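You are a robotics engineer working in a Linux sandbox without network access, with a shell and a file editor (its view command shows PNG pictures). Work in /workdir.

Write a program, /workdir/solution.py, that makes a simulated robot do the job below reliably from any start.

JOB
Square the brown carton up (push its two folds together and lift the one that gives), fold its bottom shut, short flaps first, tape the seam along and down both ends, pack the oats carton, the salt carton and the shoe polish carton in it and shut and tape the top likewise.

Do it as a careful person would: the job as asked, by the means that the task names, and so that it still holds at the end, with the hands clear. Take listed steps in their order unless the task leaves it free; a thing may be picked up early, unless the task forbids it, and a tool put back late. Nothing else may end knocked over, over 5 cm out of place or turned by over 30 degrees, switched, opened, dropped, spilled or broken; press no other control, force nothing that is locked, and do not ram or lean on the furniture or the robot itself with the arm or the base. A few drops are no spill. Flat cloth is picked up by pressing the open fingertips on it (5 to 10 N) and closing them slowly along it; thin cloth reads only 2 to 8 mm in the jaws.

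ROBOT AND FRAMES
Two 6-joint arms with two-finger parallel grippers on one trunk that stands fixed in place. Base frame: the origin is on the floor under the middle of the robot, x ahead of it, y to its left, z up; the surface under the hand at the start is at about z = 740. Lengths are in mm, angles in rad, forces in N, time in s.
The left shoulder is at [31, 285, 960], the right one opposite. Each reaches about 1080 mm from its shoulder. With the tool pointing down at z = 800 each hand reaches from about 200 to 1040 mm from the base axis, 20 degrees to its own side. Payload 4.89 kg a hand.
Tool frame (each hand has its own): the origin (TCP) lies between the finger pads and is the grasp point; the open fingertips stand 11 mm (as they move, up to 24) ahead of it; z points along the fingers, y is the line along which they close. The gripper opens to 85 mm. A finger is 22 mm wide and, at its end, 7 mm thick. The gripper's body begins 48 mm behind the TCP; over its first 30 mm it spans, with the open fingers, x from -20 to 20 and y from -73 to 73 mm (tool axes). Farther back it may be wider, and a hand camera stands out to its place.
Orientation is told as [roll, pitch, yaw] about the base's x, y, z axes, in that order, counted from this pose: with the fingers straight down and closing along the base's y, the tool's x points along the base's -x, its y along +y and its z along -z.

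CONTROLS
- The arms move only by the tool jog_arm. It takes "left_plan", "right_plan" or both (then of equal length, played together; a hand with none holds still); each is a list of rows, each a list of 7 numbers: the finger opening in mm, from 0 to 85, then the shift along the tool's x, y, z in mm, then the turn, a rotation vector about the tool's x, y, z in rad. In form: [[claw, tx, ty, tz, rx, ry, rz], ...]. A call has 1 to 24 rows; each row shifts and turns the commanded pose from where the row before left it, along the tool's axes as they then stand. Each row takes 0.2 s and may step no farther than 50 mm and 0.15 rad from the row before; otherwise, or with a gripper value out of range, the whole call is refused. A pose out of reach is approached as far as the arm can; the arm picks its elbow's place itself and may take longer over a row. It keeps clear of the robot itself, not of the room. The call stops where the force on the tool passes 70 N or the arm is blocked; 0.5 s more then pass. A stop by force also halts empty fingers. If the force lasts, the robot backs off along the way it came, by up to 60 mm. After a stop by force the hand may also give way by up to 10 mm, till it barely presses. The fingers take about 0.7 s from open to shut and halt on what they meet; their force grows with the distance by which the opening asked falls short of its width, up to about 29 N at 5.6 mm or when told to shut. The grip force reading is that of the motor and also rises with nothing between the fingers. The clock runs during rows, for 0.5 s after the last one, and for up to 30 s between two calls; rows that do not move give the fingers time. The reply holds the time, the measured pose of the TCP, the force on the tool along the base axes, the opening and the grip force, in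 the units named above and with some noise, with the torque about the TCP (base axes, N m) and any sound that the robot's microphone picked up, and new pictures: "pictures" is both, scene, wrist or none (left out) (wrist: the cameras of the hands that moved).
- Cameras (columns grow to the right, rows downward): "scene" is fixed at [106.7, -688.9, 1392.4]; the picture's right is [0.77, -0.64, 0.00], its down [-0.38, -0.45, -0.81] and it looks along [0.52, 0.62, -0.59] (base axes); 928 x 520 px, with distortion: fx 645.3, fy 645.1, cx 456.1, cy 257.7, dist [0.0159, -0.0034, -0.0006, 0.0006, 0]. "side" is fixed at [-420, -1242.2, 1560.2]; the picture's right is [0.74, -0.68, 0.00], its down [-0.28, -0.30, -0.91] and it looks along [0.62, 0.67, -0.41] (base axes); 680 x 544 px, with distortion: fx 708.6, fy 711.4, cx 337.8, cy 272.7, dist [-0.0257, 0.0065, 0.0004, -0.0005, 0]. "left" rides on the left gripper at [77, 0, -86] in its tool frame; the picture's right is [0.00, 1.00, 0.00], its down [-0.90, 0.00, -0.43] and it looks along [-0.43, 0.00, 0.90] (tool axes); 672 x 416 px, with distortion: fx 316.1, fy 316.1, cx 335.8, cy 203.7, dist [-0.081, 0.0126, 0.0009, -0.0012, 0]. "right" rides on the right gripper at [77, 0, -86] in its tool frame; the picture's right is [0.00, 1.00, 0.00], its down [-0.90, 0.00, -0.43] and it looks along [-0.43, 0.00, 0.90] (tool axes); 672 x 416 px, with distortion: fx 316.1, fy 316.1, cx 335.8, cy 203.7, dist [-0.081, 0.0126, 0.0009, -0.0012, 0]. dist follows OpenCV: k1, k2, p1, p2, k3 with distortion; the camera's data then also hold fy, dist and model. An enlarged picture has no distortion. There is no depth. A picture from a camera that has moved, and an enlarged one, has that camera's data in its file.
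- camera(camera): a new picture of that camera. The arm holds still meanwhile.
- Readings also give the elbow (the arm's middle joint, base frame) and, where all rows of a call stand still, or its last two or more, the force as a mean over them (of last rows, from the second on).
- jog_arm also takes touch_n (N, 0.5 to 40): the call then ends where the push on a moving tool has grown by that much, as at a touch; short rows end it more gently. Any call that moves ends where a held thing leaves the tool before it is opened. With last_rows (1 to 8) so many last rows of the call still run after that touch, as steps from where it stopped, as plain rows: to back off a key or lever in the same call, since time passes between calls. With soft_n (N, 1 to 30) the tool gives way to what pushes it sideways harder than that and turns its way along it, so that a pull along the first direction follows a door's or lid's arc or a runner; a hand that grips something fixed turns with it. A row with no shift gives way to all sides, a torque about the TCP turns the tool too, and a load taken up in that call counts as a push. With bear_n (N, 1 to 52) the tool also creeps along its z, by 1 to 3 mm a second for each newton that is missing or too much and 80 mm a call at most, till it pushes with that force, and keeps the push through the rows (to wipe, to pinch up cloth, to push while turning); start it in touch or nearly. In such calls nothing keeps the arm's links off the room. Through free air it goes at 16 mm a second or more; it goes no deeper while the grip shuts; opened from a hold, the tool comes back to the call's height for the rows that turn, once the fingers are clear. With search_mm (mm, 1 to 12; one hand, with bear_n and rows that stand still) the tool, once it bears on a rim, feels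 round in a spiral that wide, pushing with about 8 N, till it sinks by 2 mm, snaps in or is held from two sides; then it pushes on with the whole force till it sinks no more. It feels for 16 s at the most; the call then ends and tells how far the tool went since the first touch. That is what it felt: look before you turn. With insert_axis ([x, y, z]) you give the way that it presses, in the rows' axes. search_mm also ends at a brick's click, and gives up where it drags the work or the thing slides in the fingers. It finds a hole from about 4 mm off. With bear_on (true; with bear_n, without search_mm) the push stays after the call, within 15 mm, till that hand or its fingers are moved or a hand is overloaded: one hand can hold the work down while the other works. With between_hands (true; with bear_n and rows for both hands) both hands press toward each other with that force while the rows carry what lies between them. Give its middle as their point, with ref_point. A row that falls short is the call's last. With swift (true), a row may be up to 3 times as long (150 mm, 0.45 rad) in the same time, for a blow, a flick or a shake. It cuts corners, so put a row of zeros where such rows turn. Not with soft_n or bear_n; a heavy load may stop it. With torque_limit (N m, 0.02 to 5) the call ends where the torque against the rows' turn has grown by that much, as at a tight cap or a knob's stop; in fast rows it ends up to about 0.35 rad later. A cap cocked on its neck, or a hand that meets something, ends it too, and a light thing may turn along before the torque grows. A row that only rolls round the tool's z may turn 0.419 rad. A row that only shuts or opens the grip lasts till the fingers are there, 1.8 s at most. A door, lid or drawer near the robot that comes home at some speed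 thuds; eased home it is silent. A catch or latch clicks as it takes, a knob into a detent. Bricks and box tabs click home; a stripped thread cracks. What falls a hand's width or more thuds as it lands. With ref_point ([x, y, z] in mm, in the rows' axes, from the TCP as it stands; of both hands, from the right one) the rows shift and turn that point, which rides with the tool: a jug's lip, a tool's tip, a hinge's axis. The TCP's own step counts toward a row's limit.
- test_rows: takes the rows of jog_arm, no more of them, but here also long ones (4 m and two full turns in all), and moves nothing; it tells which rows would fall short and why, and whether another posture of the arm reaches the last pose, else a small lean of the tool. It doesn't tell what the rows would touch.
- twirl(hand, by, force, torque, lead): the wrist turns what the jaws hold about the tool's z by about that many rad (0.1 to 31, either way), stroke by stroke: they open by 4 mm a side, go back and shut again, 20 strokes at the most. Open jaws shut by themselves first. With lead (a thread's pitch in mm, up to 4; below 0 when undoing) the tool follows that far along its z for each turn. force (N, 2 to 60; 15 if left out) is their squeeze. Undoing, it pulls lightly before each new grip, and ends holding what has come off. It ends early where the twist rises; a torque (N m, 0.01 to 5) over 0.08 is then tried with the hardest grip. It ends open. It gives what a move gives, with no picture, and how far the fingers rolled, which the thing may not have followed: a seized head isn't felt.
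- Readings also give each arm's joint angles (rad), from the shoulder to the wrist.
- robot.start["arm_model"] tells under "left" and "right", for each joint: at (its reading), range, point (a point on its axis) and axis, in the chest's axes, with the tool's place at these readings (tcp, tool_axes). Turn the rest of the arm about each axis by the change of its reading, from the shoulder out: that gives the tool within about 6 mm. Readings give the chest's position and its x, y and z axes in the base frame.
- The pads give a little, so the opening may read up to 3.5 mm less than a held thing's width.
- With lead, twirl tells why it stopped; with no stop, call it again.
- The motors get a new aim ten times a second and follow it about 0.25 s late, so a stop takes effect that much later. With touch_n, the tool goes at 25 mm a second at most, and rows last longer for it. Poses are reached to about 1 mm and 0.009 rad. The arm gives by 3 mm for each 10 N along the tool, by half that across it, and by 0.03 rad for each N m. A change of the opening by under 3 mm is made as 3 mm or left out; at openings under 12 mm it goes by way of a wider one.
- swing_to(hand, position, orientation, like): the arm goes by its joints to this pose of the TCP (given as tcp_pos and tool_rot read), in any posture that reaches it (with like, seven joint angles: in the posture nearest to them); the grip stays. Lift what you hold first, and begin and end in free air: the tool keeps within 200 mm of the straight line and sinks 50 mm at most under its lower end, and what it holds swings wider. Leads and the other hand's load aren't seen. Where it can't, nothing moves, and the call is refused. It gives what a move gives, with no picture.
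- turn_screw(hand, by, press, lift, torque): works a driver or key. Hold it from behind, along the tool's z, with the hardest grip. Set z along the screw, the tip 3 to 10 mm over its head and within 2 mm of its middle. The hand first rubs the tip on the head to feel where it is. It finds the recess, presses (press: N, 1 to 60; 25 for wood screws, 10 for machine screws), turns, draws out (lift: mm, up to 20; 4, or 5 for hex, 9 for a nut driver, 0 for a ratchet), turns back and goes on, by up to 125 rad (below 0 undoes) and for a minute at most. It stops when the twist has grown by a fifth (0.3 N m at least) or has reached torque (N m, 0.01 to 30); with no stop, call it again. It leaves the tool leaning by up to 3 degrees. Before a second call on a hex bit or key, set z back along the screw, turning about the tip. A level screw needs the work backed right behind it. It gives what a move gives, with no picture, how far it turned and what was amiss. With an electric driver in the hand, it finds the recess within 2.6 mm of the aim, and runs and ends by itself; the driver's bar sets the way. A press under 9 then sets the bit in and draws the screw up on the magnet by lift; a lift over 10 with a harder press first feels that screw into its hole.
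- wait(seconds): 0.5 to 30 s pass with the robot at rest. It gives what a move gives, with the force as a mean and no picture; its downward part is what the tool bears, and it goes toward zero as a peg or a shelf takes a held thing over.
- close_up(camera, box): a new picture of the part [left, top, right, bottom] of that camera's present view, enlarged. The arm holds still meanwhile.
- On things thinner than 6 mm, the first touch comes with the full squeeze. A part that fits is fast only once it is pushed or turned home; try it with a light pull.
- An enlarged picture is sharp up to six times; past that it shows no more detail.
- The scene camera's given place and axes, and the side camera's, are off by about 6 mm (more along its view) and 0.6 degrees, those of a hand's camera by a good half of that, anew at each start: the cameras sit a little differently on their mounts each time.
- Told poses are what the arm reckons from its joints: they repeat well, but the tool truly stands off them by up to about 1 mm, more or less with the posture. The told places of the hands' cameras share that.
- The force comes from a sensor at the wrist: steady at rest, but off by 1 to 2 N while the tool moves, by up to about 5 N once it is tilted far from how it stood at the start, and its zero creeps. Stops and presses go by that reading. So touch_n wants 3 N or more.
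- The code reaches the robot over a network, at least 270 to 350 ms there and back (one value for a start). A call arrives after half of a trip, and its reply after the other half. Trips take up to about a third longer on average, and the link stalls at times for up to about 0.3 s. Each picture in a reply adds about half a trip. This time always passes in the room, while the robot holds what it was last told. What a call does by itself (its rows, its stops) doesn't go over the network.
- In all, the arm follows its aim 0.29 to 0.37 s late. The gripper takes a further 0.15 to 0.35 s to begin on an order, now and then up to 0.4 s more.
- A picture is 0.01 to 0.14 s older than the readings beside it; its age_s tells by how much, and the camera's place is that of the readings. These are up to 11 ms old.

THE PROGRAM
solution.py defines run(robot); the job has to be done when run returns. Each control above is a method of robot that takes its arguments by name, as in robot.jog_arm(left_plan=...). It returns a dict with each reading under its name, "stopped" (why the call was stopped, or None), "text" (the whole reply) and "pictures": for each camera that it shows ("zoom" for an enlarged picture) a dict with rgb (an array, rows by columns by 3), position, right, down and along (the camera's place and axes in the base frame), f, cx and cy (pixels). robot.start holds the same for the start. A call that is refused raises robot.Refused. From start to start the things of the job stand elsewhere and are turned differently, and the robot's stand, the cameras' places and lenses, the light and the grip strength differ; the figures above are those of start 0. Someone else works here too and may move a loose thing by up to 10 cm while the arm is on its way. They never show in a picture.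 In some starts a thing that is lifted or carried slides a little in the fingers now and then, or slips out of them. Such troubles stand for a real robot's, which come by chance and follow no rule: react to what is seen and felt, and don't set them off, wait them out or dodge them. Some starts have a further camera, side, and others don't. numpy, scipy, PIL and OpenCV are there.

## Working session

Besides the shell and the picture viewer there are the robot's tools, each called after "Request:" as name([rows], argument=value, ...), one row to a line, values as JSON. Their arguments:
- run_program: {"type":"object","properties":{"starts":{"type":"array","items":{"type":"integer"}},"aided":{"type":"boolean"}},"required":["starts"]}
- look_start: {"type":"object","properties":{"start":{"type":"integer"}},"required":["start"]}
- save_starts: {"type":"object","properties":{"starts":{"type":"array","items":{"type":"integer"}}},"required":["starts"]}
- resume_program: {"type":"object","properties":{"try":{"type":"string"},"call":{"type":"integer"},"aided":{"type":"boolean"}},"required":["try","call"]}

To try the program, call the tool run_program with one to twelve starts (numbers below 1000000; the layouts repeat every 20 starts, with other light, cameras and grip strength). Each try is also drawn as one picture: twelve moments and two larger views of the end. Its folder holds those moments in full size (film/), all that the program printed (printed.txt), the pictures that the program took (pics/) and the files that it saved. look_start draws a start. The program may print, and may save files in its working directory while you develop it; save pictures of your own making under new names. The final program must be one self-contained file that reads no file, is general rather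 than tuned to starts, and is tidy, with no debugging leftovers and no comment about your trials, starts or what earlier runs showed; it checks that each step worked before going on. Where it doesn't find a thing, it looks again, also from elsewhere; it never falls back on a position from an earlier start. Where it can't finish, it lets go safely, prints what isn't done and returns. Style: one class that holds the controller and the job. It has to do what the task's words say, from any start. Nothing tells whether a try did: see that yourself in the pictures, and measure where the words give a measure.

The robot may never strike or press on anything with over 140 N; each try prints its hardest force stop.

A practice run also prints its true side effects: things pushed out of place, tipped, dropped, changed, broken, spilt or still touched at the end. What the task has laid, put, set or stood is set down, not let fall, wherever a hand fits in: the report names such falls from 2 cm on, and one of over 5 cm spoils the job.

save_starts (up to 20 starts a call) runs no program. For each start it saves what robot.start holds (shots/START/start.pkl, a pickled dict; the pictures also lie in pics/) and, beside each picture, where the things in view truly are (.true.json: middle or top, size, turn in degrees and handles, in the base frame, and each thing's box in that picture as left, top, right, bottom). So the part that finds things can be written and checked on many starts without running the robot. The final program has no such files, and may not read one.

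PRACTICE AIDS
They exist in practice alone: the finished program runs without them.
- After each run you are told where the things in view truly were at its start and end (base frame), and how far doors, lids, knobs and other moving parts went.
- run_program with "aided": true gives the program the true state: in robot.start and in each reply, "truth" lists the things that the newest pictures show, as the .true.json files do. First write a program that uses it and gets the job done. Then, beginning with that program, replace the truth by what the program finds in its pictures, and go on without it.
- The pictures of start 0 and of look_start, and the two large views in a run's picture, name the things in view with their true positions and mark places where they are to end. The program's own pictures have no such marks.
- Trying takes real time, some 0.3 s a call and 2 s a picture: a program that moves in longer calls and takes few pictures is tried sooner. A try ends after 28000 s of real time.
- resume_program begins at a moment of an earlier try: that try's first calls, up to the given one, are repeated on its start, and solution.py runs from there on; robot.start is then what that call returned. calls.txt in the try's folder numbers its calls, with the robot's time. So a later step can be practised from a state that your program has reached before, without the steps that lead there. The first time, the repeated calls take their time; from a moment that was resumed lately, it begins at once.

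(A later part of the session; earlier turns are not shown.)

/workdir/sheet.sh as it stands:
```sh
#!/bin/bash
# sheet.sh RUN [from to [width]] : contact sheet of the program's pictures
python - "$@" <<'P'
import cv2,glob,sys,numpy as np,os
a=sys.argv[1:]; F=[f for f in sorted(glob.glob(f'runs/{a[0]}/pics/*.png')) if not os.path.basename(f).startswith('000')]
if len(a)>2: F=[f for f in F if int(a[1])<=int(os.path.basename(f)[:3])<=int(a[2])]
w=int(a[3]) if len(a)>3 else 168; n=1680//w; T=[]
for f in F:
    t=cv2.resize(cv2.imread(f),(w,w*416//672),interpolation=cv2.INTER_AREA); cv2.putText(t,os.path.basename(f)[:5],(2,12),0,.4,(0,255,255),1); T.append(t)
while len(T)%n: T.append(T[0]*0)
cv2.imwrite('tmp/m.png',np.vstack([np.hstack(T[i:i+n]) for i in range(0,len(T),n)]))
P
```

View /workdir/tmp/m.png

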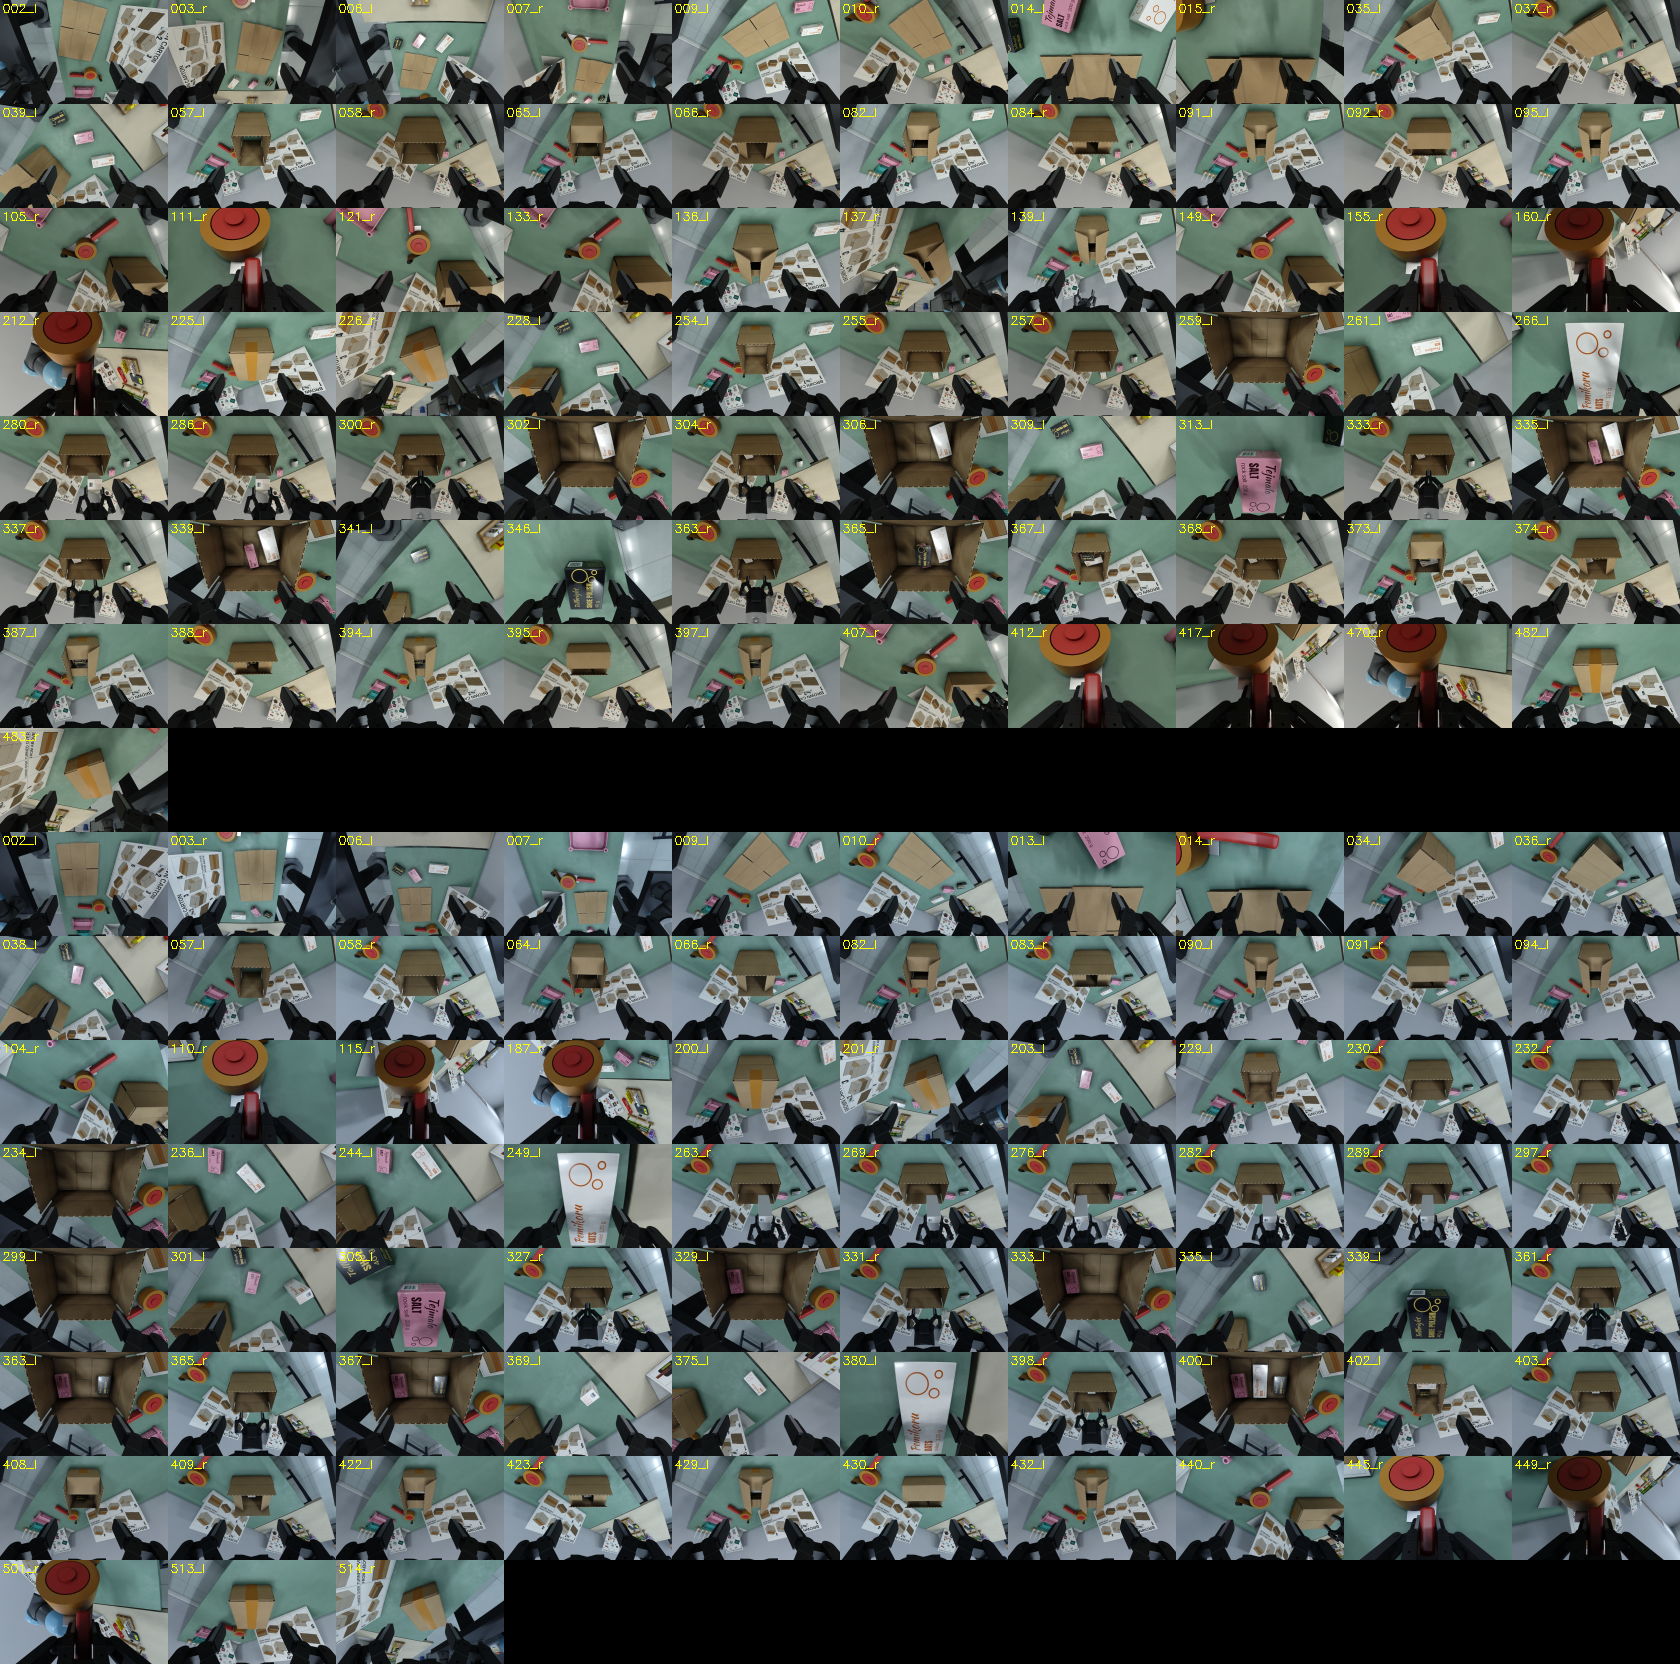

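```bash
cd /workdir && ./sheet.sh 083_start189 236 301 420; cat src/h_pack.py
```

```text
    # ------------------------------------------------------------------ packing

    def see_good(self, hand, name):
        near = self.goods[name]
        self.goods[name] = self.search(name + " carton", lambda views: self.find_good(views, name, near),
                                       self.on_good(near[6] * Z, near), (hand,), out=110.0, over=330.0)
        return self.goods[name]

    def grasp(self, good):
        """The pose for a grip across a good's width; a long one is taken off its middle, to fit in the carton."""
        def cost(pose):
            yaw = bearing(pose[1][:, 0])
            return (self.crowding(self.headroom, patch(20, 25, (80, 0)), (*good[:2], yaw), 10.0)
                    + 0.1 * abs(wrap(yaw - 170.0)) + 300.0 * self.is_cramped(pose))

        middle, off = np.r_[good[:2], self.table + GOOD_GRIP], max(good[4] / 2 - 51.0, 0.0)
        return min(((middle - off * side, leaning(side), np.median(good[4:]) + 19.0)
                    for side in (heading(good[2]), -heading(good[2]))), key=cost)

    def is_between_fingers(self, hand, name):
        good = self.goods[name]
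        seen, met = self.fit_good([self.view(hand)], name, good, (30, 18, 10, 5))
        return met > 0.5 and np.linalg.norm(seen[:2] - good[:2]) < 10.0

    def grip_good(self, hand, good):
        """Grip a good gently, across its width or else its height; the fingers feel ahead, as it may lie askew."""
        def force_at(gap):
            self.grip(hand, gap)
            return self.reading[hand + "_grip_force"]

        for span in np.sort(good[4:])[1::-1]:
            if any(force_at(gap) > 3.0 for gap in np.arange(self.gap[hand] - 3.0, span + 3.0, -3.0)):
                break
            if force_at(span - 5.0) > 4.0:
                return True
        return False

    def take_good(self, hand, name):
        """Take a good; it is first laid down if it stands on end, or drawn aside if the fingers cannot get at it."""
        last, hindered = np.zeros(2), False
        for _ in range(7):
            good = self.see_good(hand, name)
            pose, moved, last = self.grasp(good), np.linalg.norm(good[:2] - last), good[:2].copy()
            on_end = good[6] > good[4]
            if on_end or self.is_cramped(pose) or hindered and moved < 25.0:
                others = [other[:2] for other in self.goods.values() if other is not good]
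                remedy = self.lay_down if on_end else self.draw_aside
                good[:2] += remedy(hand, self.on_good(good[6] * Z, good), others)
                hindered = False
                continue
            self.travel(**{hand: shifted(pose, 125.0 * Z)})
            self.move(**{hand: pose}, step=4.0, touch=6.0)
            hindered = self.aim[hand][0][2] > pose[0][2] + good[3] + 5.0
            if not hindered and (moved < 6.0 or self.is_between_fingers(hand, name)):
                if self.grip_good(hand, good):
                    self.held[hand] = name
                    return
                hindered = True
            self.let_go(hand, pose[2], 60.0)
        raise Trouble(f"the {name} carton could not be taken")

    def inside(self, hand, along, height, across=-20.0):
        """A hand in the open carton, so high over its floor; it leans where it would not reach."""
        middle, u, v = self.carton_axes()
        spot = np.r_[middle[:2], self.table + FLOOR + height] + along * u + across * v
        lean = np.clip(self.stretch(hand, (spot, leaning(v)))[0] - 795.0, 0.0, 80.0) / 4
        return self.within_reach(hand, (spot, turn(v, -lean) @ leaning(v)), 812.0)

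    def look_inside(self, hand):
        """The colours of what lies in the carton, at points 10 mm apart."""
        self.travel(**{hand: (*self.inside(hand, 0.0, 260.0), 85.0)}, clear=270.0)
        view, (x, y, _) = self.view(hand), self.carton["middle"]
        spots = placed(patch(110, 75), x, y, self.table + FLOOR + 35.0, self.carton["yaw"])
        return np.column_stack([weight * self.sample(view, spots, layer)
                                for layer, weight in (("red", 1.0), ("blue", 1.0), ("light", 0.4))])

    def set_good_in(self, hand, wanted):
        """Lower the held good in until it rests, and let it go; gives the end at which there was room for it."""
        for end in (wanted, wanted, 1, -1, 0):
            above, *way = (self.inside(hand, 38.0 * end, height) for height in (325.0, 245.0, 75.0))
            self.travel(**{hand: above})
            if not self.move(**{hand: way}, step=5.5, touch=6.0):
                self.feel_down(hand, 62.0)
                self.let_go(hand, self.gap[hand] + 17.0, 55.0)
                return end
            self.move(**{hand: [way[0], above]}, step=15.0)
            self.see_carton(hands=set(HANDS) - {hand})
        self.put_good_back(hand)
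        raise Trouble("a good does not go in")

    def put_good_back(self, hand):
        position, axes, gap = self.grasp(self.goods[self.held[hand]])
        self.travel(**{hand: (position + 140.0 * Z, axes)})
        self.move(**{hand: (position - 4.0 * Z, axes)}, step=4.0, touch=8.0)
        self.let_go(hand, gap)

    def push_to_end(self, hand, end):
        """Push the good that was set down last on to one end of the carton."""
        above, behind, pushed = (self.inside(hand, along * end, height, -15.0)
                                 for along, height in ((-16.0, 100.0), (-16.0, 38.0), (44.0, 38.0)))
        self.move(**{hand: [self.inside(hand, 0.0, 100.0), (*above, 0.0)]}, step=15.0)
        self.move(**{hand: [behind, pushed]}, step=5.0, touch=8.0)
        self.move(**{hand: shifted(self.aim[hand], 50.0 * Z - 8.0 * end * heading(self.carton["yaw"]))}, step=15.0)

    def pack_good(self, name, end, left_reach):
        """Put a good in the carton, at one end or in the middle, and see that it lies there.

        The left hand does it unless it would have to stretch beyond its given reach.
        """
        for _ in range(3):
            pose = self.grasp(self.goods[name])
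            hand, other = sorted(HANDS, key=lambda hand: max(self.stretch(hand, pose)[0], left_reach))
            self.see_carton(hands=(other,))
            before = self.look_inside(hand)
            self.take_good(hand, name)
            try:
                end = self.set_good_in(hand, end)
                if end:
                    self.push_to_end(hand, end)
                self.move(**{hand: [self.inside(hand, 0.0, height) for height in (110.0, 245.0)]}, step=20.0)
            except Slipped:
                self.goods[name][:2] = self.pose(hand)[0][:2]
            self.see_carton(hands=(other,))
            changed = 100.0 * np.sum(np.linalg.norm(self.look_inside(hand) - before, axis=1) > 0.2)
            if changed > 0.45 * np.prod(self.goods[name][4:6]):
                del self.goods[name]
                return
        raise Trouble(f"the {name} carton is not in the brown one")

    def pack(self):
        """Pack from the carton's ends to its middle; a good that cannot be taken waits until the others are in."""
        for left_reach in (770.0, 810.0, 770.0):
            for name in list(self.goods):
                if not any(self.held.values()):
                    with suppress(Trouble):
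                        self.pack_good(name, (0, 1, -1)[len(self.goods) - 1], left_reach)
        if self.goods:
            raise Trouble("these are not in the carton: " + ", ".join(self.goods))
        self.see_carton()

    # ------------------------------------------------------------------ the job

    def stand_down(self):
        """Set down whatever a hand still holds, and lift both hands clear."""
        for hand in HANDS:
            with suppress(Trouble, Slipped, self.robot.Refused):
                self.aim[hand] = self.pose(hand)
                if self.held[hand]:
                    self.feel_down(hand, self.aim[hand][0][2] - self.table)
                    self.let_go(hand, 85.0)
                self.move(**{hand: self.flight(hand, self.aim[hand], self.table + 330.0)[0]}, step=15.0)

    def work(self):
        steps = [("finding the things", self.survey),
                 ("squaring the carton", self.square),
                 ("standing it bottom up", self.stand_bottom_up),
                 ("folding its bottom", self.fold_flaps),
                 ("taping its bottom", self.tape),
                 ("standing it upright", self.stand_upright),
                 ("packing the goods", self.pack),
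                 ("folding its top", self.fold_flaps),
                 ("taping its top", self.tape)]
        try:
            while steps:
                steps[0][1]()
                steps.pop(0)
        except Exception as trouble:
            self.stand_down()
            print(f"Stopped because {trouble}. Not done: {', '.join(name for name, _ in steps)}.")
        else:
            print("The carton is packed and taped shut.")


def run(robot):
    CartonPacker(robot).work()
```

View /workdir/tmp/m.png

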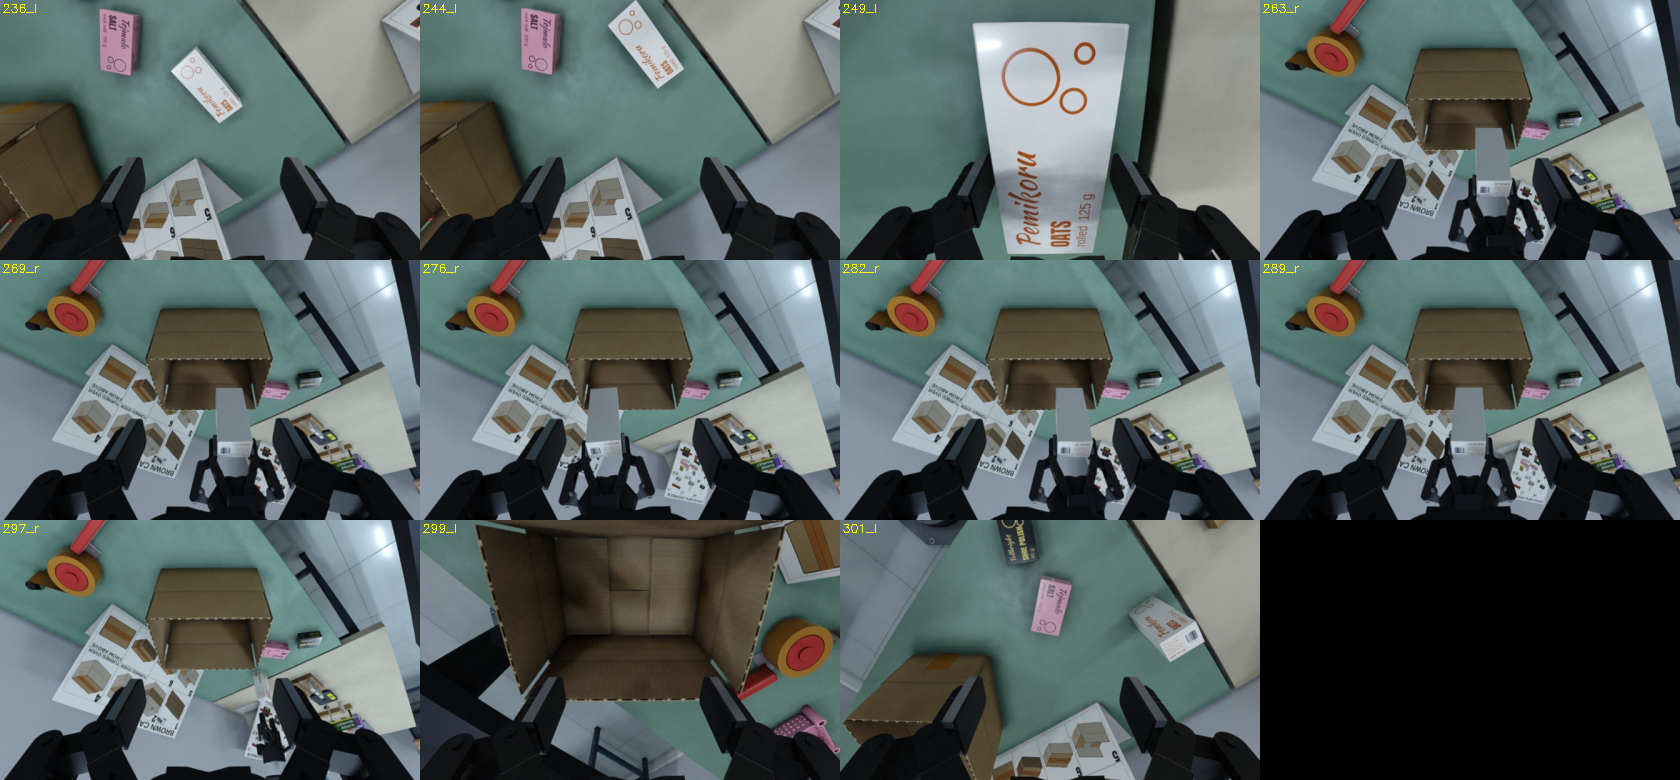

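```bash
cd /workdir && cmp solution.py runs/083_start189/solution.py && cmp solution.py runs/082_start170/solution.py && echo same; grep -n -i -E "truth|open\(|imread|imwrite|np\.load|np\.save|pickle|debug|trial|start [0-9]|earlier|TODO|print\(" solution.py; grep -n -E "^(class|def|import|from) " solution.py; sed -n 1,14p solution.py; for r in 181 183 184; do ./sheet.sh 083_start$r 0 999 105; cp tmp/m.png tmp/m_$r.png; done; python -c "
import cv2,numpy as np
cv2.imwrite('tmp/m.png',np.vstack([cv2.imread(f'tmp/m_{r}.png') for r in (181,183,184)]))"
```

```text
same
740:    def footprint(self, points, place, margin):
749:        return np.any([self.footprint(points, place, margin) for points, place in things], axis=0)
754:        free |= self.footprint(patch(207, 137), self.flat, 9.0)
1535:            print(f"Stopped because {trouble}. Not done: {', '.join(name for name, _ in steps)}.")
1537:            print("The carton is packed and taped shut.")
7:from contextlib import suppress
9:import cv2
10:import numpy as np
11:from scipy.optimize import least_squares
12:from scipy.spatial.transform import Rotation
61:def unit(vector):
65:def turn(axis, degrees):
69:def cos(degrees):
73:def sin(degrees):
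77:def heading(yaw):
81:def bearing(vector):
85:def wrap(degrees, middle=0.0, period=360.0):
89:def leaning(camera_side, lean=0.0):
96:def tip_reach(gap):
101:def tip_at(point, axes, gap, x=0.0, y=0.0, back=0.0):
106:def shifted(pose, shift):
110:def looking(place, target):
118:def flank(middle, yaw, roll, out, side):
124:def box_faces(low, high):
131:def flat_faces():
139:def carton_faces(upper, lower):
157:def disc(middle, radius, heights):
161:def gun_faces(radius=37.3, heights=(22.0,)):
170:def gun_parts():
179:def placed(faces, x, y, z, yaw):
183:def patch(half_x, half_y, middle=(0.0, 0.0)):
189:def distance_to(taken):
194:class Trouble(Exception):
198:class Slipped(Exception):
202:class CartonPacker:
1540:def run(robot):
"""Square a flat carton up, tape its bottom, pack three goods in it and tape its top.

Lengths are in mm, forces in N and angles in degrees unless a name says otherwise.
A pose is (position, axes) or (position, axes, finger opening).
The carton's axes: u along its length towards the right hand, v across it, z up.
"""
from contextlib import suppress

import cv2
import numpy as np
from scipy.optimize import least_squares
from scipy.spatial.transform import Rotation

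X, Y, Z = np.eye(3)
```

View /workdir/tmp/m.png

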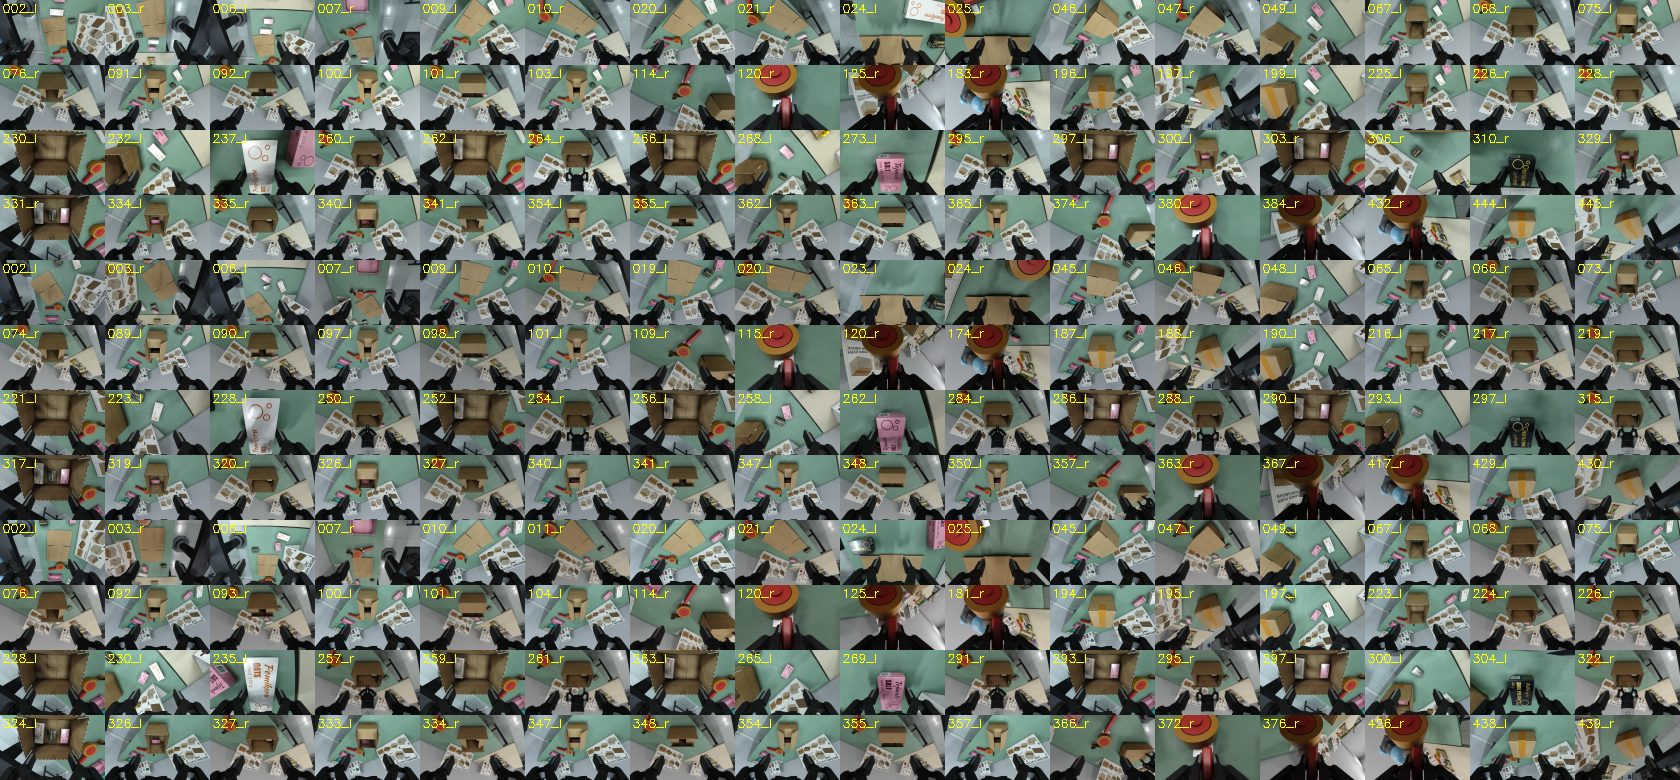

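```bash
cd /workdir && ./sheet.sh 083_start182 266 302 336; for i in 1 2 4 5; do echo -n "17$i: "; ls runs/082_start17$i/pics/*.png | grep -v '/000' | wc -l; done
```

```text
171: 62
172: 62
174: 62
175: 62
```

View /workdir/tmp/m.png

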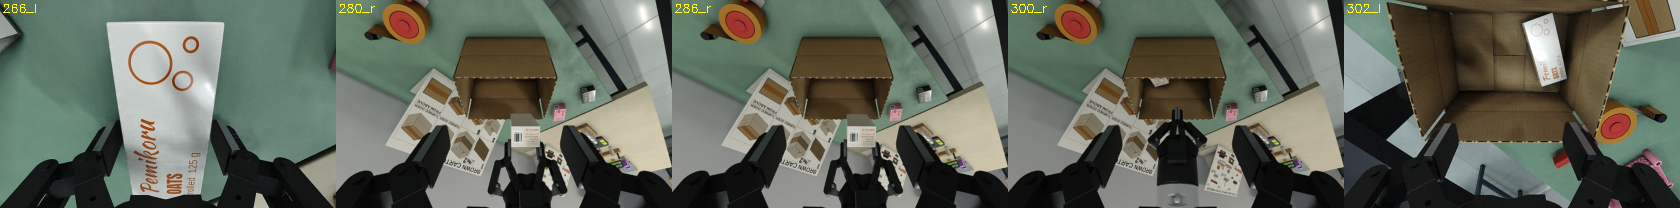

